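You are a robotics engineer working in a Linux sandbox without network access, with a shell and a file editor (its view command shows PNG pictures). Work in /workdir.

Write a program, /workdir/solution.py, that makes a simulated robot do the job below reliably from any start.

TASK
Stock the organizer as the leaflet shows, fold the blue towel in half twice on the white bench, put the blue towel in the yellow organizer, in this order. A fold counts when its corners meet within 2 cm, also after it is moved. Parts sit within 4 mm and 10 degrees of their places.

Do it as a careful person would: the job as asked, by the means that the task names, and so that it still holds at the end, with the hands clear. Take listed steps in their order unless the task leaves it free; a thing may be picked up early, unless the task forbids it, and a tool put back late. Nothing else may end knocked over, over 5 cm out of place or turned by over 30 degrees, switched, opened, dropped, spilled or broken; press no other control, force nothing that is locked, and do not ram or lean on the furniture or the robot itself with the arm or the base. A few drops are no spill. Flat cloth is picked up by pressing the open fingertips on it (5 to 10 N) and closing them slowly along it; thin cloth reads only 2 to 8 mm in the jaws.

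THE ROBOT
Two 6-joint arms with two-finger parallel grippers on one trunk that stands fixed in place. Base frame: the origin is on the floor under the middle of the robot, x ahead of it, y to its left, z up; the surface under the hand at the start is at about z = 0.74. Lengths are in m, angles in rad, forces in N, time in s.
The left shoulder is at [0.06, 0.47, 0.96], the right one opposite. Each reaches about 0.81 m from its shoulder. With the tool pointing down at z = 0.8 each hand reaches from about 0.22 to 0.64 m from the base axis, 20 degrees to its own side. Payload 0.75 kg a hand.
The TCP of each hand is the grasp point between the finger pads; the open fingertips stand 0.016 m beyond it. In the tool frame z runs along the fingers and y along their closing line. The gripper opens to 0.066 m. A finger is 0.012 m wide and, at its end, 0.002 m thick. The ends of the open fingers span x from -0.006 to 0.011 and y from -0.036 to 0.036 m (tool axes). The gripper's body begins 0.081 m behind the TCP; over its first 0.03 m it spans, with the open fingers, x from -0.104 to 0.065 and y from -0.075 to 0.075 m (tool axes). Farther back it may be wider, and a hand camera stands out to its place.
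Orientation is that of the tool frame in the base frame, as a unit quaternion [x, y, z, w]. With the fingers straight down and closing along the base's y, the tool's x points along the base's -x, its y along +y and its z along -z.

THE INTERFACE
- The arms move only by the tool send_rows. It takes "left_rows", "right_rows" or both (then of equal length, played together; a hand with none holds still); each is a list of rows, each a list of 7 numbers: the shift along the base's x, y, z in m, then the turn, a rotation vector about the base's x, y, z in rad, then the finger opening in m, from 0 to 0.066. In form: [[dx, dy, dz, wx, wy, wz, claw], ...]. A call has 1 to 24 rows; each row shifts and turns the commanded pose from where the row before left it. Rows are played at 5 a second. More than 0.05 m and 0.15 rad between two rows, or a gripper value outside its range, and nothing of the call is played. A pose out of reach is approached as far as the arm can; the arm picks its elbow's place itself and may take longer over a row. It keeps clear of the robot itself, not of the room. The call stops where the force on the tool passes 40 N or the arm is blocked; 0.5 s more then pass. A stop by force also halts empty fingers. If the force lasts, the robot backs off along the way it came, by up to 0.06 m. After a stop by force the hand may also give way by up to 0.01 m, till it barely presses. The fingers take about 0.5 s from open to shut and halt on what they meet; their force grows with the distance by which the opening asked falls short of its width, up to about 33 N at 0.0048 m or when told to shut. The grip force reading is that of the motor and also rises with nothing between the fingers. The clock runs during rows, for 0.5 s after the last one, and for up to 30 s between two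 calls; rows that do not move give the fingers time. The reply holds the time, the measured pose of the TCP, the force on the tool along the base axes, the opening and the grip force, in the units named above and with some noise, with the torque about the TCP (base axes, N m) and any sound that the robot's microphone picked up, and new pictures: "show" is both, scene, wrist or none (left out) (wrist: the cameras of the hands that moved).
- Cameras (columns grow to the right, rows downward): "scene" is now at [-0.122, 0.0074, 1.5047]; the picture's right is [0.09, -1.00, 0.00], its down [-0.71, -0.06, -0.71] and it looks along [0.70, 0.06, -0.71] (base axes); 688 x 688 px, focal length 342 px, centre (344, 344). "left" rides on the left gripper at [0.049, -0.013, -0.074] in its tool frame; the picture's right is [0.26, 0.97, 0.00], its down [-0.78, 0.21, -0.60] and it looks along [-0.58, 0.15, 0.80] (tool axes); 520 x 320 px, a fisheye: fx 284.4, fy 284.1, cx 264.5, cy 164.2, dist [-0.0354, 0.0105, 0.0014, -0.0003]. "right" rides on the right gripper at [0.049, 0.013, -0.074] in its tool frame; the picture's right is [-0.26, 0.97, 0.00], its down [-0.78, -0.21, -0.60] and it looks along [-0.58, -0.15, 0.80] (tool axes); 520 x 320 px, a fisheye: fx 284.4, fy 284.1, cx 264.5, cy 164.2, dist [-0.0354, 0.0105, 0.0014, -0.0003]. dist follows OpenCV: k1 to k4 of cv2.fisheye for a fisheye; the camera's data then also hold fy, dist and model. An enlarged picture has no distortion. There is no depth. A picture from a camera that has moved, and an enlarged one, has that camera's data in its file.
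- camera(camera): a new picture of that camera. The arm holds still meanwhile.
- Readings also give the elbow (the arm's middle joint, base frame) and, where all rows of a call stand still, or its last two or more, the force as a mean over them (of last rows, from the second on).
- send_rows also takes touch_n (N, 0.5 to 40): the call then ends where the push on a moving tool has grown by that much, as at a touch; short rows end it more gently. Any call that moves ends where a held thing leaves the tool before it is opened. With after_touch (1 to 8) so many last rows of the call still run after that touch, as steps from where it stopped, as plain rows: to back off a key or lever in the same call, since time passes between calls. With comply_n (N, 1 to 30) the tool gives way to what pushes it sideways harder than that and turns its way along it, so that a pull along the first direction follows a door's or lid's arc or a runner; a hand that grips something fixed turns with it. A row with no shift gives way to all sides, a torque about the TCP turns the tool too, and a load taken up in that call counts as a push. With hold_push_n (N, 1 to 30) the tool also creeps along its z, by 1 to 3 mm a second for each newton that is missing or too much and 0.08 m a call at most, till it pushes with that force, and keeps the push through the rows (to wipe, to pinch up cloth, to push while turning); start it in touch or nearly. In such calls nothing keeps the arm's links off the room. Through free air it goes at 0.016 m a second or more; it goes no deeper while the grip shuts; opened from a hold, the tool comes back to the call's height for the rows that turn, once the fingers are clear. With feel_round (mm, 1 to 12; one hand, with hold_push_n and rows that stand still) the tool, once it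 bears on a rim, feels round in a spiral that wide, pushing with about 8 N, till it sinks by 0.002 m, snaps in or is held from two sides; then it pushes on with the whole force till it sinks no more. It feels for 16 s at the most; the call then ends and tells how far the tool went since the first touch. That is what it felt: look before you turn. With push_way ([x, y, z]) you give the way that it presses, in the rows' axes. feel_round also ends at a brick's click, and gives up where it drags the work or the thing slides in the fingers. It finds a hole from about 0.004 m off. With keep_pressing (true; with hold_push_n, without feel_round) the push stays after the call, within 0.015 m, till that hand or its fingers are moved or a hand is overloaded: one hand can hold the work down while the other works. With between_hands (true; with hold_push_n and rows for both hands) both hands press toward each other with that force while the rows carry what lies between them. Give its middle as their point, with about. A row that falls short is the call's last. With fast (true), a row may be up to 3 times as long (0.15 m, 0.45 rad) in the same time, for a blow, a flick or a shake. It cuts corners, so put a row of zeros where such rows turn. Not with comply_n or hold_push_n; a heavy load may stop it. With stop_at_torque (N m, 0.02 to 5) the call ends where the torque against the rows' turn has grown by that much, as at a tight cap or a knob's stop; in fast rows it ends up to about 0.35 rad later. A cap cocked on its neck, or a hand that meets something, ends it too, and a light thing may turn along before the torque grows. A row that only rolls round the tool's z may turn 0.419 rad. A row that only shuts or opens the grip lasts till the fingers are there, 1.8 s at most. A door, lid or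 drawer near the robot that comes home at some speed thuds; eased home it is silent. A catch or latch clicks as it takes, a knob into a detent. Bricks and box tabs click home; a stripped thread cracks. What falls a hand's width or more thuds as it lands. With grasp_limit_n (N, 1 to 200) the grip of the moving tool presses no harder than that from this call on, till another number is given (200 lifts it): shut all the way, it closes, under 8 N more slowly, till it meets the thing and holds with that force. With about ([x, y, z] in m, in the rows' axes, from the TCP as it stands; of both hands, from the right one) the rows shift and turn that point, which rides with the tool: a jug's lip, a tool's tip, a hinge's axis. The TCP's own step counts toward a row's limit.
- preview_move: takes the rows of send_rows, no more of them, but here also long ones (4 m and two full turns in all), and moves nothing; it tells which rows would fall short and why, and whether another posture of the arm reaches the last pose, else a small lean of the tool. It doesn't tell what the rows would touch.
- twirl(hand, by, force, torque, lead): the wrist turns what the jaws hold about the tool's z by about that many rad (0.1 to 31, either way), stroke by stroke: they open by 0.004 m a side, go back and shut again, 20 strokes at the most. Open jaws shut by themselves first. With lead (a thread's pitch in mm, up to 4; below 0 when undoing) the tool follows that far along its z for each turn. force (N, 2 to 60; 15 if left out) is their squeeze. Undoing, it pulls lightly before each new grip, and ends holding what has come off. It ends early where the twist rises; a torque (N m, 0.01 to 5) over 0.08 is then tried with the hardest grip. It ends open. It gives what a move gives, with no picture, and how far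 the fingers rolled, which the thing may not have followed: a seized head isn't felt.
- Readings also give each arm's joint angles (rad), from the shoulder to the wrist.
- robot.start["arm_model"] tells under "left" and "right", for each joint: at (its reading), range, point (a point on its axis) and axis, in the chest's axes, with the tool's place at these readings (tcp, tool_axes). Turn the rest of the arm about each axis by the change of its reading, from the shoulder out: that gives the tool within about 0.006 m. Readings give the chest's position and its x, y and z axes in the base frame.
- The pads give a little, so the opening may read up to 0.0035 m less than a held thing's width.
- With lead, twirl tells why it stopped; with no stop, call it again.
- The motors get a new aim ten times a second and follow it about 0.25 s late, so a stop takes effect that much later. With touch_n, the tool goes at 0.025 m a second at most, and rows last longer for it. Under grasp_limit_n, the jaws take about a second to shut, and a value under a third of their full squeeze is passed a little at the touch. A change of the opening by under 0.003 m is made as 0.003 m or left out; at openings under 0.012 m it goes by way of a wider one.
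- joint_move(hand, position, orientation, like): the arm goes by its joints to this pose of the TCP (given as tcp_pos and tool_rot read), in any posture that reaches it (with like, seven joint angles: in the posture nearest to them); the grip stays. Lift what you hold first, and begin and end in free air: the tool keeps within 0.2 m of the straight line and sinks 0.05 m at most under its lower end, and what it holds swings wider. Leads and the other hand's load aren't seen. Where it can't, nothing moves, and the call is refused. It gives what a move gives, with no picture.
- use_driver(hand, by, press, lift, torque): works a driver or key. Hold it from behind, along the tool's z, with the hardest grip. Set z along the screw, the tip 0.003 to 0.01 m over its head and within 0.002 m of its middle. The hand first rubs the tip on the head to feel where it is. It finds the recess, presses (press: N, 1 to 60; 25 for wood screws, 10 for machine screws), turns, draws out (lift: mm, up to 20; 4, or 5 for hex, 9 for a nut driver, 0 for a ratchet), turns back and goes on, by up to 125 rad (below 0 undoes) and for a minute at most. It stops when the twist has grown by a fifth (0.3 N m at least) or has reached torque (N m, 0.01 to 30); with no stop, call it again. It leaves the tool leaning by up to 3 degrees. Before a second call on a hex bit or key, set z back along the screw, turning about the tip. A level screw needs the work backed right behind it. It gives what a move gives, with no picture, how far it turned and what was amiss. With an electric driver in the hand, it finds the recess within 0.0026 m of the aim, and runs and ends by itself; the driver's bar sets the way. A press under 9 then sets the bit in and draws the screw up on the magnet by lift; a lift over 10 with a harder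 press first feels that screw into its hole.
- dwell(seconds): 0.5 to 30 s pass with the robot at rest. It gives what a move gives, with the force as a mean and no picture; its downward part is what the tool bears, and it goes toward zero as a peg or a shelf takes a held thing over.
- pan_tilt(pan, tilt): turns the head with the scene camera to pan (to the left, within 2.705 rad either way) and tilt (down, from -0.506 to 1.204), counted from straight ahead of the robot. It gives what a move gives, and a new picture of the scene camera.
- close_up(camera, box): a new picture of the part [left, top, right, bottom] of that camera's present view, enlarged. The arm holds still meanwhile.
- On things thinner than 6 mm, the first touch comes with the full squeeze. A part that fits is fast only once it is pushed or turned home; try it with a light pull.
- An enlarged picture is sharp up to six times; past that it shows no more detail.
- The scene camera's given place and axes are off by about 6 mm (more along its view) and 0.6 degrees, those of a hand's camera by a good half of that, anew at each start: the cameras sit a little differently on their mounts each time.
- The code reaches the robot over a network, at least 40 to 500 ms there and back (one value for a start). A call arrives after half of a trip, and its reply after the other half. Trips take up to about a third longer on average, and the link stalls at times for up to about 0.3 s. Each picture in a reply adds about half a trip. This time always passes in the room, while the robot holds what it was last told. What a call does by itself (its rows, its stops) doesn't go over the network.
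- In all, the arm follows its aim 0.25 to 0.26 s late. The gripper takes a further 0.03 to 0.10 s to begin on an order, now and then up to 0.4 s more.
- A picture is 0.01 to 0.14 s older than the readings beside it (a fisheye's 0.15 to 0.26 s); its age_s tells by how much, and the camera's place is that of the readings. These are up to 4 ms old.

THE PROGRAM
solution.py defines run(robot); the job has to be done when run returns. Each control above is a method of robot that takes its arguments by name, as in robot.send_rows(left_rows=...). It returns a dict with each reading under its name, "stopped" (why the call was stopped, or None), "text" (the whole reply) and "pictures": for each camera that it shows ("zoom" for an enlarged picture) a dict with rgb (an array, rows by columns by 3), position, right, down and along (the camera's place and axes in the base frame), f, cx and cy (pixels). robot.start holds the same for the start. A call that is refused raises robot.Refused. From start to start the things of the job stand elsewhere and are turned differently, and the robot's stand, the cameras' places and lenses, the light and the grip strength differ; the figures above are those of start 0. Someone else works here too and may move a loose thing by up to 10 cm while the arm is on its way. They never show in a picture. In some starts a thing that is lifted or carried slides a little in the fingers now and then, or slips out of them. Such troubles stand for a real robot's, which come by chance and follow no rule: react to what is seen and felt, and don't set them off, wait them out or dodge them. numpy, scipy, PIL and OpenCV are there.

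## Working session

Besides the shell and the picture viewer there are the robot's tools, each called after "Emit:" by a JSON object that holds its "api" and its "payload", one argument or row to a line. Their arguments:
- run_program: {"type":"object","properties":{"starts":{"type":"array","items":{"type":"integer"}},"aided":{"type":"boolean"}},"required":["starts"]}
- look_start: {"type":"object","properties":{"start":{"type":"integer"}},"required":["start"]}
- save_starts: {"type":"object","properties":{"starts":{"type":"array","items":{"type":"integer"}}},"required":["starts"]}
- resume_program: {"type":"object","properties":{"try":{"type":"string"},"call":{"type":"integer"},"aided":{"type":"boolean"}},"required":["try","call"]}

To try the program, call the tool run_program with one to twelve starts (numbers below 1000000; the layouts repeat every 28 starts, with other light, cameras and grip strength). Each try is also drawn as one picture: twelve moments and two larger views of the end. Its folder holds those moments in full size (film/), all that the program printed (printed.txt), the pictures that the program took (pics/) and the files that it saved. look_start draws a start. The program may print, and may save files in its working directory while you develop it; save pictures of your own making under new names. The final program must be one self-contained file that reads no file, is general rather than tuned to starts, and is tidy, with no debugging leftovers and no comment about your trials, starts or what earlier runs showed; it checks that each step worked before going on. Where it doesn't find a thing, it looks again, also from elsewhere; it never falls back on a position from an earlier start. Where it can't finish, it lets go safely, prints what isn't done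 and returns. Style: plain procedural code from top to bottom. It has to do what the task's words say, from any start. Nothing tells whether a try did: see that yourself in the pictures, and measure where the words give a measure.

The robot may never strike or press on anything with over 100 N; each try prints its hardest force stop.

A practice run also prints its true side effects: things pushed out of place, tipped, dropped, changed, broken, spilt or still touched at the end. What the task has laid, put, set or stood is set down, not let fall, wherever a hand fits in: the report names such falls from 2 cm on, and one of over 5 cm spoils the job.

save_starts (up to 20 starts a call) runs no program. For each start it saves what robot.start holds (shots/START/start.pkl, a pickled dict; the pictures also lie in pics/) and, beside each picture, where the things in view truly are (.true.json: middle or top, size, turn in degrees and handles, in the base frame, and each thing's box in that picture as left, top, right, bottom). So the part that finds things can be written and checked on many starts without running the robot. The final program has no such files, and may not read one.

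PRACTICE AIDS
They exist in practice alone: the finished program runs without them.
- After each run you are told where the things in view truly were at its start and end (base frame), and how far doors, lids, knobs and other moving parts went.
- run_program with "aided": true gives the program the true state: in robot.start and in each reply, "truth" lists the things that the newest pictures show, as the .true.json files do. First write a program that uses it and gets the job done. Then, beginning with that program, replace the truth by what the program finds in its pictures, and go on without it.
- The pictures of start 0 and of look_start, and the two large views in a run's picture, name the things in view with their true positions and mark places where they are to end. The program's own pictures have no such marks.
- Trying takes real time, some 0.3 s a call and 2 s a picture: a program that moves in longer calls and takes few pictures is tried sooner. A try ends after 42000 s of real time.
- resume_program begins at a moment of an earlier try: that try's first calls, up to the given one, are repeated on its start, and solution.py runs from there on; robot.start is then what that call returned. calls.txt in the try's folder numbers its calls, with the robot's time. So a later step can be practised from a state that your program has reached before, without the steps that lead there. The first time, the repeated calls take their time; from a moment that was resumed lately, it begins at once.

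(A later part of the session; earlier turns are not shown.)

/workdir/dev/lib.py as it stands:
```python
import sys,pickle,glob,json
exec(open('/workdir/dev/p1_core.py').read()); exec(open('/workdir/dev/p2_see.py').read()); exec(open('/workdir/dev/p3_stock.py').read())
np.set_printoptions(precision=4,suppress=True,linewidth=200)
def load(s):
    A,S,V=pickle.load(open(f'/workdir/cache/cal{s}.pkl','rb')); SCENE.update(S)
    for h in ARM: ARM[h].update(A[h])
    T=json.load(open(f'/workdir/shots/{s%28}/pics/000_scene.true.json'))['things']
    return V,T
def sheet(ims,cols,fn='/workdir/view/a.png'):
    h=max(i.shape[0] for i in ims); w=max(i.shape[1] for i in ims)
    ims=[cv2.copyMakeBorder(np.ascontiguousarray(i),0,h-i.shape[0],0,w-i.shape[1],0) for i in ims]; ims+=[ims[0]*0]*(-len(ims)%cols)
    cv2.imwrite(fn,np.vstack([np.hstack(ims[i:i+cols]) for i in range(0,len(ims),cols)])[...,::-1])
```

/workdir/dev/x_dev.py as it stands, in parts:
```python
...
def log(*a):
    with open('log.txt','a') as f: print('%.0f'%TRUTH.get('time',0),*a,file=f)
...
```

```bash
cd /workdir; for s in 6 9; do echo "=== $s"; grep -v "check\|sink" runs/022_start$s/log.txt | cut -c1-170 | head -170; done
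```

```text
=== 6
72 cal 258.59226655960083 [13, 13] [ 0.0001  0.0048  0.0105 -0.0086  0.0065 -0.0021] [array([-0.0301, -0.0058,  0.0082,  0.1131, -0.0024, -0.0233, -0.0001, -0.0003,  0.00
87 FOUND {'pose': array([0.5481, 0.0141, 1.6539])} {'pose': array([ 0.7852, -0.2026, -0.2356])}
87 TRUTH lo:6/0 lo:7/0 lo:6/0 lo:7/0 lo:6/0 lo:6/0 lo:7/0 lo:6/0 lo:7/0 lo:7/0 lo:6/0 lo:7/0
87 MOVE 1.5 in brass nipple right cost 1.6 (0, 0.009) hole
106   look 1.67 [1.6, -0.4] back [75]
114     shut w 0.0197 [0.6, -0.3, -0.7]
118     over c 0.35 [0.1, 0.5, 1.1] dfoot [-0.8, 0.4, -0.2]
124       aimed [-0.9, -0.0, 0.5]
126        False [1.7, 0.0, -0.6]
128     over c 0.33 [0.2, 0.2, 0.4] dfoot [-0.1, -0.1, -1.3]
132       aimed [-0.8, 0.0, 7.2]
134        True [-2.1, -1.0, -5.2]
136       end [-0.4, -0.9, -15.0] [4.6 4.4 4.6]
140 MOVE 2 in brass nipple right cost 0.0 (0, 0.018) hole
143   look 1.63 [0.5, -0.1] back [45]
153     shut w 0.0197 [1.1, 0.2, 0.5]
157     over c 0.38 [-1.2, -1.7, 1.2] dfoot [0.0, 0.1, 1.5]
163       aimed [0.8, 0.6, -0.7]
165        False [1.7, 0.7, -1.3]
167     over c 0.37 [0.1, 0.0, 0.2] dfoot [-0.3, -0.1, -1.5]
173       aimed [-0.3, 0.9, 4.6]
177        True [-1.2, 0.9, -6.6]
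178       end [0.7, 0.5, -17.5] [5.2 4.2 3.3]
182 MOVE 2.5 in brass nipple right cost 0.2 (0.15, 0.018) hole
185   look 1.90 [1.2, 1.3] back [45]
196     shut w 0.0199 [-0.0, 1.2, -2.6]
199     over c 0.42 [-1.1, -0.1, 1.5] dfoot [-0.3, 0.5, -0.2]
205       aimed [0.2, 0.1, 5.2]
209        True [1.4, -0.4, -6.1]
210       end [1.1, -0.3, -18.0] [5.5 4.8 3.5]
214 MOVE 3 in brass nipple right cost 0.7 (0.3, 0.018) hole
218   look 1.90 [1.2, 0.2] back [45]
227     shut w 0.0199 [-0.7, 0.1, 0.1]
231     over c 0.43 [-0.8, -0.3, 1.5] dfoot [0.0, 0.5, -0.8]
238       aimed [-0.4, -0.1, -0.1]
240        False [2.9, -0.5, -1.4]
241     over c 0.43 [0.1, 0.1, 0.5] dfoot [-0.3, 0.0, -1.7]
244       aimed [-1.1, -0.1, 7.1]
245        False [-1.6, 2.0, 1.2]
247     over c 0.40 [0.2, 0.1, -0.4] dfoot [0.4, 0.0, 0.4]
251       aimed [-0.9, 1.0, 11.5]
254        False [-1.1, 2.4, 0.1]
255     over c 0.45 [0.1, -0.1, -0.3] dfoot [2.3, 0.0, -1.0]
257       aimed [-0.8, -0.9, 7.2]
261        True [0.3, -2.0, -7.3]
262       end [2.2, -0.7, -16.5] [5.1 4.2 4.3]
266 MOVE 3.5 in brass nipple right cost 1.7 (0.55, 0.018) hole
270   look 2.03 [2.0, 0.9] back [45]
280     shut w 0.0202 [-0.3, -1.2, -1.4]
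285     over c 0.38 [-0.4, -0.8, 1.9] dfoot [-0.7, 0.0, -1.3]
290       aimed [0.3, -0.2, 3.5]
294        True [-1.0, -0.6, -5.6]
295       end [0.6, 0.2, -16.0] [5.2 3.5 4.1]
298 MOVE 4 in brass nipple right cost 2.7 (0.68, 0.018) hole
302   look 2.06 [1.8, 1.5] back [45]
309     shut w 0.0202 [1.2, -0.2, -0.3]
312   STOP stopped in row 6 (right hand): the held thing left the tool; the commanded pose is now the
315 SEARCH
320 TRUTH se:9/0 se:8/0 se:6/0 se:8/0 se:8/0 lo:7/0 lo:7/0 lo:6/0 lo:7/0 lo:7/0 lo:6/0 lo:7/0
320 MOVE 4 in brass nipple right cost 2.5 (0.68, 0.018) hole
331   look 2.23 [2.6, 0.1] back [45]
338     shut w 0.0202 [0.0, -0.5, -0.2]
342     over c 0.00 None dfoot [1.0, 0.2, -0.8]
342 BACK
350     stood [3.5, 2.0, 2.4]
359 MOVE 4 in brass nipple right cost 3.1 (0.68, 0.009) hole
370   look 2.06 [4.1, 1.0] back [45]
377     shut w 0.0202 [-0.7, -0.2, 2.2]
380     over c 0.00 None dfoot [3.6, -0.3, -3.1]
380 BACK
388     stood [-0.3, 1.2, 0.9]
396 MOVE 4 in brass nipple right cost 3.6 (0.8, 0.018) hole
408   look 1.52 [-2.0, -0.5] back [45]
420     shut w 0.0202 [0.3, 0.4, -6.3]
426     over c 0.00 None dfoot [-1.0, 0.0, -1.5]
426 BACK
436     stood [-0.8, 0.7, 1.8]
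444 MOVE 4 in brass nipple right cost 4.0 (0.68, 0.032) hole
455   look 1.81 [6.1, -0.3] back [45]
464     shut w 0.0199 [0.4, 0.7, 1.2]
467     over c 0.00 None dfoot [-0.4, -0.6, -2.6]
467 BACK
476     stood [8.5, 1.8, 2.9]
484 MOVE 4 in brass nipple right cost 4.0 (0.8, 0.032) hole
503   look 1.45 [-1.8, -5.4] back [45]
515     shut w 0.0202 [0.9, 2.0, -3.6]
519     over c 0.00 None dfoot [-1.8, -1.4, -1.0]
519 BACK
528     stood [1.5, 2.7, 3.8]
536 MOVE 4 in brass nipple right cost 4.2 (0.8, 0.009) hole
554   look 2.00 [-0.2, -1.1] back [45]
560     shut w 0.0199 [0.1, -0.2, 1.3]
565     over c 0.00 None dfoot [-0.7, -0.1, -0.7]
565 BACK
574     stood [-1.9, -1.5, 1.7]
582 MOVE 4 in brass nipple right cost 5.0 (-0.8, 0.009) hole
602   look 1.84 [-2.8, 5.4] back [45]
612     shut w 0.0202 [0.2, 0.5, -0.8]
616     over c 0.35 [-3.0, -0.8, -0.0] dfoot [-0.3, -0.6, -0.7]
622       aimed [0.4, 0.3, 3.5]
624        True [-2.5, 0.1, -5.6]
626       end [-0.2, -0.7, -15.7] [-5.5 -4.6  3.8]
629 MOVE 1.5 in black nipple right cost 3.6 (0.55, 0.009) hole
636   look 1.90 [1.9, 0.5] back [45]
642     shut w 0.0252 [-0.3, 0.3, 1.2]
646     over c 0.40 [1.9, 0.9, 1.2] dfoot [-0.0, 0.0, -1.5]
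652       aimed [-0.4, 0.1, 6.2]
655        True [1.5, -0.8, -5.6]
656       end [3.3, 1.9, -17.6] [3.4 3.8 3.4]
660 MOVE 2 in black nipple right cost 0.5 (0.15, 0.018) hole
664   look 1.78 [2.2, -0.6] back [45]
672     shut w 0.0252 [-0.6, 0.4, 1.9]
677     over c 0.29 [-1.2, -1.5, 2.0] dfoot [-1.4, 0.1, -0.3]
683       aimed [0.7, -0.9, 0.8]
685        False [3.4, -0.6, -1.2]
687     over c 0.27 [-0.0, 0.3, -0.0] dfoot [-0.0, -0.1, -0.2]
691       aimed [-0.7, 0.4, 8.3]
694        True [0.8, 0.4, -5.7]
695       end [-0.2, 0.5, -15.2] [5.7 4.8 3.7]
699 MOVE 2.5 in black nipple right cost 0.8 (0.3, 0.018) hole
703   look 1.76 [1.5, -0.4] back [45]
712     shut w 0.0254 [-0.4, -0.4, -0.0]
715   STOP stopped in row 7 (right hand): the held thing left the tool; the commanded pose is now the
718 SEARCH
722 TRUTH se:8/0 se:7/0 se:6/0 se:8/0 se:7/0 se:9/0 se:7/0 se:6/0 lo:7/0 lo:7/0 lo:6/0 lo:7/0
722 MOVE 2.5 in black nipple right cost 0.8 (0.3, 0.018) hole
732   look 1.83 [1.8, -1.0] back [45]
744     shut w 0.0252 [1.0, -0.5, -5.0]
748     over c 0.11 None dfoot [-0.3, 0.4, -1.7]
755       aimed [-0.2, -0.8, -0.5]
758        False [1.5, 0.4, -5.0]
760     over c 0.09 None dfoot [0.0, -0.4, 0.0]
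765       aimed [-0.5, -0.1, 6.5]
766        False [1.9, -0.6, 2.2]
768     over c 0.11 None dfoot [-0.7, 0.1, -0.6]
774       aimed [-0.6, 1.8, 7.7]
776        False [-1.4, 1.2, 1.7]
777     over c 0.05 None dfoot [0.5, 0.0, -0.1]
777 BACK
786     stood [-0.0, -2.5, 1.8]
793 MOVE 2.5 in black nipple right cost 1.4 (0.42, 0.018) hole
804   look 1.94 [0.5, 1.4] back [45]
813     shut w 0.0252 [-0.1, -0.0, -1.1]
818     over c 0.11 None dfoot [0.0, 0.0, -1.6]
820       aimed [-0.1, 0.2, 6.4]
821        True [-1.1, 0.4, -5.0]
823       end [0.3, 0.4, -16.7] [1.2 0.7 4.4]
826 MOVE 3 in black nipple right cost 1.7 (0.55, 0.018) hole
831   look 1.97 [2.1, -0.6] back [45]
837     shut w 0.0254 [-0.9, 1.6, 1.4]
842     over c 0.02 None dfoot [0.1, 0.1, -1.8]
842 BACK
851     stood [3.8, -1.9, 2.0]
859 MOVE 3 in black nipple right cost 2.5 (0.42, 0.032) hole
869   look 1.89 [0.7, -0.7] back [45]
878     shut w 0.0252 [-0.2, -1.1, 0.0]
883     over c 0.03 None dfoot [0.1, 0.0, -2.2]
883 BACK
892     stood [3.5, -0.3, 2.3]
900 MOVE 3 in black nipple right cost 2.7 (0.68, 0.018) hole
909   look 1.91 [2.6, 0.6] back [45]
915     shut w 0.0254 [0.9, 0.0, 0.3]
920     over c 0.02 None dfoot [0.6, -0.3, -3.1]
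920 BACK
929     stood [3.1, 0.5, 3.0]
936 MOVE 3 in black nipple right cost 2.7 (0.55, 0.009) hole
946   look 2.00 [1.0, 0.3] back [45]
953     shut w 0.0252 [0.8, -0.3, 1.9]
958     over c 0.02 None dfoot [0.8, 0.1, -0.4]
958 BACK
=== 9
71 cal 254.70125913619995 [13, 13] [-0.0029  0.0056  0.0083 -0.008  -0.0016  0.0075] [array([-0.0048, -0.0094,  0.017 ,  0.0213, -0.0027,  0.0216, -0.0019, -0.0004,  0.00
85 FOUND {'pose': array([0.5664, 0.0021, 1.2544])} {'pose': array([ 0.79 , -0.124,  0.   ])}
85 TRUTH lo:5/0 lo:4/0 lo:5/0 lo:3/0 lo:5/0 lo:4/0 lo:4/0 lo:4/0 lo:4/0 lo:6/0 lo:5/0 lo:6/0
85 MOVE 2 in brass nipple right cost 0.1 (0, 0.018) hole
105   look 1.76 [1.0, 2.7] back [45]
115     shut w 0.0198 [-1.4, 0.5, 1.3]
119     over c 0.43 [2.8, 1.9, 0.2] dfoot [1.3, 1.0, -1.2]
126       aimed [-0.3, -0.3, 2.3]
128        False [1.7, -0.0, -1.7]
129     over c 0.40 [-0.2, -0.1, -0.3] dfoot [0.0, -0.4, 0.0]
135       aimed [-2.1, 0.2, 4.2]
138        True [1.5, 0.4, -5.9]
140       end [3.2, 3.5, -16.5] [4.2 3.2 4.3]
143 MOVE 2.5 in brass nipple right cost 0.1 (0, 0.018) hole
147   look 1.73 [1.8, 0.4] back [45]
157     shut w 0.0199 [1.5, 0.4, 2.1]
161     over c 0.36 [-0.3, -0.7, 0.2] dfoot [-0.5, 0.5, -1.2]
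168       aimed [-0.8, 0.8, 4.1]
170        True [-0.9, 0.8, -5.6]
171       end [0.5, 0.3, -16.9] [1.6 1.5 3.8]
175 MOVE 3 in brass nipple right cost 0.4 (0.15, 0.018) hole
178   look 1.58 [0.8, 1.3] back [45]
184     shut w 0.02 [0.6, -0.1, 0.6]
188     over c 0.43 [0.2, 0.5, -0.1] dfoot [-0.6, 0.4, -0.7]
194       aimed [-1.6, -1.1, 4.3]
197        True [-0.6, -1.5, -6.5]
199       end [1.7, -1.5, -16.9] [4.9 3.3 2.9]
202 MOVE 3.5 in brass nipple right cost 0.9 (0.3, 0.018) hole
207   look 1.89 [0.8, -0.3] back [45]
213     shut w 0.02 [1.1, -1.0, -0.0]
218     over c 0.35 [-0.7, 0.3, -0.9] dfoot [-0.7, 0.5, 0.2]
220       aimed [-0.4, 0.3, 5.8]
223        True [-0.7, -0.8, -5.8]
224       end [0.6, -0.1, -14.8] [5.2 3.6 3.7]
228 MOVE 1.5 in brass nipple right cost 5.7 (0.8, 0.009) hole
236   look 1.80 [0.8, 1.1] back [75]
248     shut w 0.0198 [2.1, 2.4, 2.4]
253     over c 0.28 [1.7, -0.2, 0.9] dfoot [-2.4, -0.6, 2.6]
258       aimed [-0.4, -0.0, 2.2]
260        False [0.9, 0.5, -1.2]
261     over c 0.24 [0.1, 0.0, 0.2] dfoot [-0.3, 0.0, 0.4]
267       aimed [-1.7, 0.8, 10.1]
270        False [-2.8, -0.6, -0.4]
271     over c 0.24 [-0.2, -0.0, 0.2] dfoot [-0.0, -0.2, -0.7]
275       aimed [-0.4, 1.5, 8.2]
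278        False [-0.2, 1.7, -0.2]
279     over c 0.24 [0.3, -0.0, -0.3] dfoot [0.2, 0.0, 0.6]
285       aimed [-0.4, -1.8, 8.6]
289        True [-0.5, -1.6, -8.0]
290       end [-0.1, -2.0, -17.0] [-10.  -19.    5.4]
293 MOVE 4 in brass nipple right cost 1.8 (0.55, 0.018) hole
297   look 1.90 [0.9, 0.2] back [45]
306     shut w 0.0202 [-0.7, 0.2, -2.0]
310     over c 0.00 None dfoot [2.7, 0.0, -2.0]
310 BACK
319     stood [2.5, -1.1, 1.7]
326 MOVE 4 in brass nipple right cost 2.1 (0.42, 0.009) hole
335   look 1.88 [2.4, 0.6] back [45]
343     shut w 0.0202 [-0.8, -1.2, -1.0]
347     over c 0.19 None dfoot [-1.2, 0.1, 0.3]
352       aimed [-0.2, -0.2, 3.7]
355        False [3.5, 0.0, -4.6]
356     over c 0.23 None dfoot [-0.3, 0.4, -0.7]
363       aimed [-1.0, 0.0, 6.2]
364        False [-0.2, -0.5, 1.0]
366     over c 0.19 None dfoot [0.2, -0.1, -0.1]
368       aimed [-0.8, 1.5, 7.7]
369        False [0.2, 2.5, 1.2]
370     over c 0.22 None dfoot [0.7, 0.0, -0.3]
374       aimed [-0.6, -1.6, 12.9]
376        False [2.0, -2.8, -0.7]
378     over c 0.20 None dfoot [7.4, -0.2, -3.5]
384       aimed [-3.4, 0.6, 7.5]
386        False [0.6, -2.3, -1.0]
388     over c 0.13 None dfoot [0.4, 0.5, -0.8]
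394       aimed [-1.7, 0.7, 7.6]
396        False [-0.7, -0.4, -1.6]
397     over c 0.13 None dfoot [-0.8, -0.5, 0.1]
404       aimed [-1.2, 3.0, 8.8]
406        False [0.2, 2.3, 0.3]
408     over c 0.15 None dfoot [2.0, 0.4, -1.1]
411       aimed [-0.9, -2.0, 6.4]
413        False [1.2, -3.6, -0.1]
414 BACK
422     stood [1.6, -1.7, 1.2]
428 MOVE 4 in brass nipple right cost 2.1 (0.42, 0.018) hole
439   look 1.84 [-0.3, 0.7] back [45]
446     shut w 0.0202 [-1.1, 0.2, 1.2]
449     over c 0.20 None dfoot [-0.2, 0.5, 1.4]
452       aimed [-0.3, 0.2, 1.7]
454        False [0.3, -0.2, -1.2]
455     over c 0.21 None dfoot [-0.9, -0.2, -0.2]
458       aimed [-1.1, 0.1, 8.7]
461        False [-0.1, -0.8, -1.5]
462     over c 0.21 None dfoot [-0.5, 0.0, 1.0]
466       aimed [-0.8, 1.0, 9.2]
470        True [-0.3, 0.1, -6.4]
471       end [-3.3, -1.7, -16.2] [5.4 3.3 5. ]
475 MOVE 1.5 in black nipple right cost 1.3 (0, 0.009) hole
478   look -0.13 [33.1, -9.6] back [45]
478 SEARCH
483 TRUTH se:6/0 se:5/0 se:6/0 se:7/0 se:5/0 se:5/0 lo:5/0 lo:4/0 lo:4/0 lo:6/0 lo:5/0 lo:6/0
483 MOVE 1.5 in black nipple right cost 1.3 (0, 0.009) hole
493   look 1.53 [2.5, 0.1] back [45]
499     shut w 0.0252 [-1.1, -0.8, 0.7]
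504     over c 0.30 [1.6, 0.2, -0.3] dfoot [-0.1, 0.5, -1.3]
510       aimed [-0.0, -0.1, 4.2]
513        True [0.6, 0.3, -6.9]
514       end [3.1, 4.9, -19.3] [-6.8 -9.3  5. ]
518 MOVE 2 in black nipple right cost 0.9 (0.3, 0.018) hole
521   look 1.85 [2.0, 0.9] back [45]
529     shut w 0.0252 [-0.2, -0.3, 1.3]
532   STOP stopped in row 7 (right hand): the held thing left the tool; the commanded pose is now the
535 SEARCH
540 TRUTH se:7/0 se:4/0 se:7/0 se:7/0 se:6/0 se:6/0 se:7/0 lo:3/90 lo:4/0 lo:6/0 lo:5/0 lo:6/0
540 MOVE 2.5 in black nipple right cost 0.6 (0.3, 0.018) hole
556   look 1.90 [2.5, 0.5] back [45]
562     shut w 0.0254 [0.0, -0.6, 0.3]
566     over c 0.36 [-0.4, 0.5, -0.3] dfoot [-1.1, 0.0, 0.3]
572       aimed [-1.3, 0.4, 2.5]
576        True [0.6, 0.1, -6.0]
577       end [1.1, 1.6, -17.1] [5.1 4.2 3.4]
581 MOVE 2 in black nipple right cost 7.8 (-0.95, 0.018) [ 0.39   -0.382   0.7654]
590   look 1.64 [0.1, 4.1, 20.0] back [105]
602     shut w 0.0254 [-0.6, -0.6, 4.1]
614     stood [82.2, 144.6, 93.7]
616 MOVE 2 in black nipple right cost 0.5 (0.15, 0.018) hole
621   look 0.44 [-4.1, 8.6] back [45]
621 SEARCH
664 TRUTH se:7/0 se:5/0 se:7/0 se:8/0 se:6/0 se:7/0 se:7/0 lo:340/90 se:7/0 lo:6/0 lo:5/0 lo:6/0
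664 MOVE 3 in black nipple right cost 2.7 (0.68, 0.018) hole
672   look 1.70 [3.0, 0.4] back [45]
678     shut w 0.0256 [0.6, -0.2, -2.4]
683     over c 0.01 None dfoot [0.3, 0.0, 1.8]
683 BACK
692     stood [0.5, -0.3, 0.2]
700 MOVE 3 in black nipple right cost 3.7 (0.68, 0.009) hole
711   look 1.74 [-2.7, 0.8] back [45]
719     shut w 0.0254 [0.3, 0.1, -0.2]
724     over c 0.01 None dfoot [-3.6, -0.1, 3.5]
724 BACK
732     stood [0.2, -2.6, -0.4]
740 MOVE 3 in black nipple right cost 3.9 (0.8, 0.018) hole
750   look 1.79 [-1.6, -0.1] back [75]
760     shut w 0.0254 [-0.1, 0.6, -0.2]
764     over c 0.01 None dfoot [-1.7, -0.1, 1.7]
764 BACK
773     stood [0.6, 0.5, -0.3]
781 MOVE 3 in black nipple right cost 4.9 (0.8, 0.009) hole
806   look 1.93 [-2.9, 0.8] back [45]
817     shut w 0.0254 [0.2, -1.5, -1.0]
822     over c 0.01 None dfoot [-1.6, 0.4, 2.6]
822 BACK
830     stood [1.3, 0.6, 1.5]
838 MOVE 3 in black nipple right cost 5.6 (-0.8, 0.009) hole
865   look 1.59 [-4.9, 1.9] back [65]
874     shut w 0.0254 [1.0, -1.0, -0.5]
879     over c 0.27 [0.2, 0.1, -1.3] dfoot [15.0, -0.4, 12.2]
885       aimed [-0.1, -0.3, 4.3]
887        False [-0.5, -0.8, 0.6]
888     over c 0.33 [-0.2, 0.2, 0.2] dfoot [-0.2, -0.2, -0.1]
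892       aimed [-1.0, 0.3, 6.9]
895        False [0.1, -1.0, -0.1]
896     over c 0.37 [-0.1, -0.2, -0.3] dfoot [-0.1, 0.1, -0.1]
899       aimed [-0.3, 1.5, 11.1]
902        False [1.9, 0.8, 0.6]
903     over c 0.34 [0.2, 0.0, -0.1] dfoot [-0.1, 0.0, -0.1]
908       aimed [-0.4, -1.6, 6.4]
910        False [2.0, -1.6, 0.1]
912     over c 0.32 [0.0, -0.1, -0.1] dfoot [0.0, 0.0, 0.0]
```

```bash
cd /workdir; python3 - <<'E'
import re
for s in (6,9,8):
    k=0
    for l in open(f'runs/022_start{s}/log.txt'):
        if ' MOVE ' in l: mv=l.strip()[:70]
        if 'look ' in l: k+=1
        elif ' over c' in l:
            if 'None' in l and k<110: print(s,k,mv,'|',l.strip()[:40])
            k+=1
        elif ' end ' in l or 'stood' in l: k+=1
E
ls runs/022_start6 | head -50
```

```text
6 22 320 MOVE 4 in brass nipple right cost 2.5 (0.68, 0.018) hole | 342     over c 0.00 None dfoot [1.0, 0.2
6 25 359 MOVE 4 in brass nipple right cost 3.1 (0.68, 0.009) hole | 380     over c 0.00 None dfoot [3.6, -0.
6 28 396 MOVE 4 in brass nipple right cost 3.6 (0.8, 0.018) hole | 426     over c 0.00 None dfoot [-1.0, 0.
6 31 444 MOVE 4 in brass nipple right cost 4.0 (0.68, 0.032) hole | 467     over c 0.00 None dfoot [-0.4, -0
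6 34 484 MOVE 4 in brass nipple right cost 4.0 (0.8, 0.032) hole | 519     over c 0.00 None dfoot [-1.8, -1
6 37 536 MOVE 4 in brass nipple right cost 4.2 (0.8, 0.009) hole | 565     over c 0.00 None dfoot [-0.7, -0
6 51 722 MOVE 2.5 in black nipple right cost 0.8 (0.3, 0.018) hole | 748     over c 0.11 None dfoot [-0.3, 0.
6 52 722 MOVE 2.5 in black nipple right cost 0.8 (0.3, 0.018) hole | 760     over c 0.09 None dfoot [0.0, -0.
6 53 722 MOVE 2.5 in black nipple right cost 0.8 (0.3, 0.018) hole | 768     over c 0.11 None dfoot [-0.7, 0.
6 54 722 MOVE 2.5 in black nipple right cost 0.8 (0.3, 0.018) hole | 777     over c 0.05 None dfoot [0.5, 0.0
6 57 793 MOVE 2.5 in black nipple right cost 1.4 (0.42, 0.018) hole | 818     over c 0.11 None dfoot [0.0, 0.0
6 60 826 MOVE 3 in black nipple right cost 1.7 (0.55, 0.018) hole | 842     over c 0.02 None dfoot [0.1, 0.1
6 63 859 MOVE 3 in black nipple right cost 2.5 (0.42, 0.032) hole | 883     over c 0.03 None dfoot [0.1, 0.0
6 66 900 MOVE 3 in black nipple right cost 2.7 (0.68, 0.018) hole | 920     over c 0.02 None dfoot [0.6, -0.
6 69 936 MOVE 3 in black nipple right cost 2.7 (0.55, 0.009) hole | 958     over c 0.02 None dfoot [0.8, 0.1
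6 72 974 MOVE 3 in black nipple right cost 2.8 (-0.55, 0.018) hole | 997     over c 0.30 None dfoot [1.3, -0.
6 74 974 MOVE 3 in black nipple right cost 2.8 (-0.55, 0.018) hole | 1016     over c 0.30 None dfoot [0.3, 0.
6 75 974 MOVE 3 in black nipple right cost 2.8 (-0.55, 0.018) hole | 1022     over c 0.29 None dfoot [0.2, -0
6 76 974 MOVE 3 in black nipple right cost 2.8 (-0.55, 0.018) hole | 1029     over c 0.27 None dfoot [-7.4, 0
6 79 1040 MOVE 3.5 in black nipple right cost 2.7 (0.68, 0.018) hole | 1064     over c 0.01 None dfoot [1.5, -0
6 82 1087 MOVE 3.5 in black nipple right cost 3.6 (0.8, 0.018) hole | 1110     over c 0.06 None dfoot [1.2, -0
6 85 1127 MOVE 3.5 in black nipple right cost 3.7 (0.68, 0.009) hole | 1155     over c 0.01 None dfoot [1.4, 0.
6 88 1177 MOVE 3.5 in black nipple right cost 4.6 (0.8, 0.009) hole | 1213     over c 0.01 None dfoot [-1.9, 0
6 91 1230 MOVE 3.5 in black nipple right cost 5.0 (0.8, 0.032) hole | 1262     over c 0.06 None dfoot [-0.6, -
6 94 1280 MOVE 3.5 in black nipple right cost 5.1 (-0.8, 0.018) hole | 1315     over c 0.06 None dfoot [-0.5, -
6 97 1333 MOVE 3.5 in black nipple right cost 5.1 (-0.8, 0.009) hole | 1366     over c 0.02 None dfoot [0.2, -0
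6 100 1384 MOVE 3.5 in black nipple right cost 5.5 (-0.8, 0.032) hole | 1417     over c 0.01 None dfoot [-2.1, -
9 20 293 MOVE 4 in brass nipple right cost 1.8 (0.55, 0.018) hole | 310     over c 0.00 None dfoot [2.7, 0.0
9 23 326 MOVE 4 in brass nipple right cost 2.1 (0.42, 0.009) hole | 347     over c 0.19 None dfoot [-1.2, 0.
9 24 326 MOVE 4 in brass nipple right cost 2.1 (0.42, 0.009) hole | 356     over c 0.23 None dfoot [-0.3, 0.
9 25 326 MOVE 4 in brass nipple right cost 2.1 (0.42, 0.009) hole | 366     over c 0.19 None dfoot [0.2, -0.
9 26 326 MOVE 4 in brass nipple right cost 2.1 (0.42, 0.009) hole | 370     over c 0.22 None dfoot [0.7, 0.0
9 27 326 MOVE 4 in brass nipple right cost 2.1 (0.42, 0.009) hole | 378     over c 0.20 None dfoot [7.4, -0.
9 28 326 MOVE 4 in brass nipple right cost 2.1 (0.42, 0.009) hole | 388     over c 0.13 None dfoot [0.4, 0.5
9 29 326 MOVE 4 in brass nipple right cost 2.1 (0.42, 0.009) hole | 397     over c 0.13 None dfoot [-0.8, -0
9 30 326 MOVE 4 in brass nipple right cost 2.1 (0.42, 0.009) hole | 408     over c 0.15 None dfoot [2.0, 0.4
9 33 428 MOVE 4 in brass nipple right cost 2.1 (0.42, 0.018) hole | 449     over c 0.20 None dfoot [-0.2, 0.
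9 34 428 MOVE 4 in brass nipple right cost 2.1 (0.42, 0.018) hole | 455     over c 0.21 None dfoot [-0.9, -0
9 35 428 MOVE 4 in brass nipple right cost 2.1 (0.42, 0.018) hole | 462     over c 0.21 None dfoot [-0.5, 0.
9 49 664 MOVE 3 in black nipple right cost 2.7 (0.68, 0.018) hole | 683     over c 0.01 None dfoot [0.3, 0.0
9 52 700 MOVE 3 in black nipple right cost 3.7 (0.68, 0.009) hole | 724     over c 0.01 None dfoot [-3.6, -0
9 55 740 MOVE 3 in black nipple right cost 3.9 (0.8, 0.018) hole | 764     over c 0.01 None dfoot [-1.7, -0
9 58 781 MOVE 3 in black nipple right cost 4.9 (0.8, 0.009) hole | 822     over c 0.01 None dfoot [-1.6, 0.
9 75 1044 MOVE 3.5 in black nipple right cost 2.8 (0.55, 0.018) hole | 1065     over c 0.02 None dfoot [-0.3, 0
9 78 1082 MOVE 3.5 in black nipple right cost 3.6 (0.55, 0.009) hole | 1104     over c 0.11 None dfoot [-0.3, 0
8 29 363 MOVE 1.5 in black nipple left cost 1.3 (0, 0.009) hole | 384     over c 0.13 None dfoot [-0.7, 0.
8 32 393 MOVE 2 in black nipple right cost 3.9 (0.55, 0.009) hole | 422     over c 0.19 None dfoot [-1.1, -0
8 33 393 MOVE 2 in black nipple right cost 3.9 (0.55, 0.009) hole | 430     over c 0.18 None dfoot [-0.5, 0.
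8 36 443 MOVE 2.5 in black nipple right cost 2.2 (0.55, 0.018) hole | 464     over c 0.09 None dfoot [-2.3, -0
8 38 443 MOVE 2.5 in black nipple right cost 2.2 (0.55, 0.018) hole | 471     over c 0.09 None dfoot [-0.3, 0.
8 39 443 MOVE 2.5 in black nipple right cost 2.2 (0.55, 0.018) hole | 480     over c 0.07 None dfoot [0.4, 0.0
8 42 500 MOVE 2.5 in black nipple right cost 2.4 (0.42, 0.009) hole | 526     over c 0.10 None dfoot [-1.3, 0.
8 45 539 MOVE 3 in black nipple right cost 0.8 (0.3, 0.018) hole | 556     over c 0.16 None dfoot [-1.9, 0.
8 48 569 MOVE 3.5 in black nipple right cost 0.5 (0.15, 0.018) hole | 582     over c 0.19 None dfoot [-1.6, 0.
8 49 569 MOVE 3.5 in black nipple right cost 0.5 (0.15, 0.018) hole | 591     over c 0.20 None dfoot [0.4, 0.0
8 50 569 MOVE 3.5 in black nipple right cost 0.5 (0.15, 0.018) hole | 599     over c 0.20 None dfoot [-0.0, 0.
8 51 569 MOVE 3.5 in black nipple right cost 0.5 (0.15, 0.018) hole | 606     over c 0.20 None dfoot [-0.2, -0
8 52 569 MOVE 3.5 in black nipple right cost 0.5 (0.15, 0.018) hole | 613     over c 0.11 None dfoot [1.7, -0.
8 53 569 MOVE 3.5 in black nipple right cost 0.5 (0.15, 0.018) hole | 619     over c 0.15 None dfoot [0.9, 0.2
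8 54 569 MOVE 3.5 in black nipple right cost 0.5 (0.15, 0.018) hole | 627     over c 0.17 None dfoot [0.3, 0.1
8 55 569 MOVE 3.5 in black nipple right cost 0.5 (0.15, 0.018) hole | 636     over c 0.12 None dfoot [1.7, 0.0
8 58 658 MOVE 3.5 in black nipple right cost 0.9 (0.3, 0.018) hole | 677     over c 0.08 None dfoot [-2.2, -0
8 59 658 MOVE 3.5 in black nipple right cost 0.9 (0.3, 0.018) hole | 686     over c 0.08 None dfoot [0.2, -0.
8 60 658 MOVE 3.5 in black nipple right cost 0.9 (0.3, 0.018) hole | 694     over c 0.09 None dfoot [0.1, 0.1
8 61 658 MOVE 3.5 in black nipple right cost 0.9 (0.3, 0.018) hole | 702     over c 0.07 None dfoot [-0.1, 0.
8 64 717 MOVE 3.5 in black nipple right cost 1.2 (-0.15, 0.018) hole | 737     over c 0.02 None dfoot [3.4, -0.
8 67 753 MOVE 3.5 in black nipple right cost 1.3 (0.3, 0.032) hole | 776     over c 0.13 None dfoot [-1.4, -1
8 68 753 MOVE 3.5 in black nipple right cost 1.3 (0.3, 0.032) hole | 781     over c 0.10 None dfoot [-0.4, 0.
8 69 753 MOVE 3.5 in black nipple right cost 1.3 (0.3, 0.032) hole | 788     over c 0.15 None dfoot [0.2, 0.1
8 70 753 MOVE 3.5 in black nipple right cost 1.3 (0.3, 0.032) hole | 797     over c 0.08 None dfoot [-0.2, 0.
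8 71 753 MOVE 3.5 in black nipple right cost 1.3 (0.3, 0.032) hole | 802     over c 0.09 None dfoot [0.3, -0.
8 72 753 MOVE 3.5 in black nipple right cost 1.3 (0.3, 0.032) hole | 809     over c 0.10 None dfoot [-0.7, 0.
8 75 820 MOVE 4 in black nipple right cost 0.5 (0.15, 0.018) hole | 836     over c 0.15 None dfoot [-1.2, -0
calls.txt
film
film.png
k000_look.pkl
k001_over.pkl
k002_over.pkl
k003_over.pkl
k004_look.pkl
k005_over.pkl
k006_over.pkl
k007_over.pkl
k008_look.pkl
k009_over.pkl
k010_over.pkl
k011_look.pkl
k012_over.pkl
k013_over.pkl
k014_over.pkl
k015_over.pkl
k016_over.pkl
k017_look.pkl
k018_over.pkl
k019_over.pkl
k020_look.pkl
k021_look.pkl
k022_over.pkl
k023_over.pkl
k024_look.pkl
k025_over.pkl
k026_over.pkl
k027_look.pkl
k028_over.pkl
k029_over.pkl
k030_look.pkl
k031_over.pkl
k032_over.pkl
k033_look.pkl
k034_over.pkl
k035_over.pkl
k036_look.pkl
k037_over.pkl
k038_over.pkl
k039_look.pkl
k040_over.pkl
k041_over.pkl
k042_look.pkl
k043_over.pkl
k044_over.pkl
k045_look.pkl
k046_over.pkl
```

```bash
cd /workdir; python3 dev/kv.py 022_start6 22 51 60 79; cp view/a.png view/b.png;  python3 dev/kv.py 022_start8 38 50 58 75
```

```text
(no output)
```

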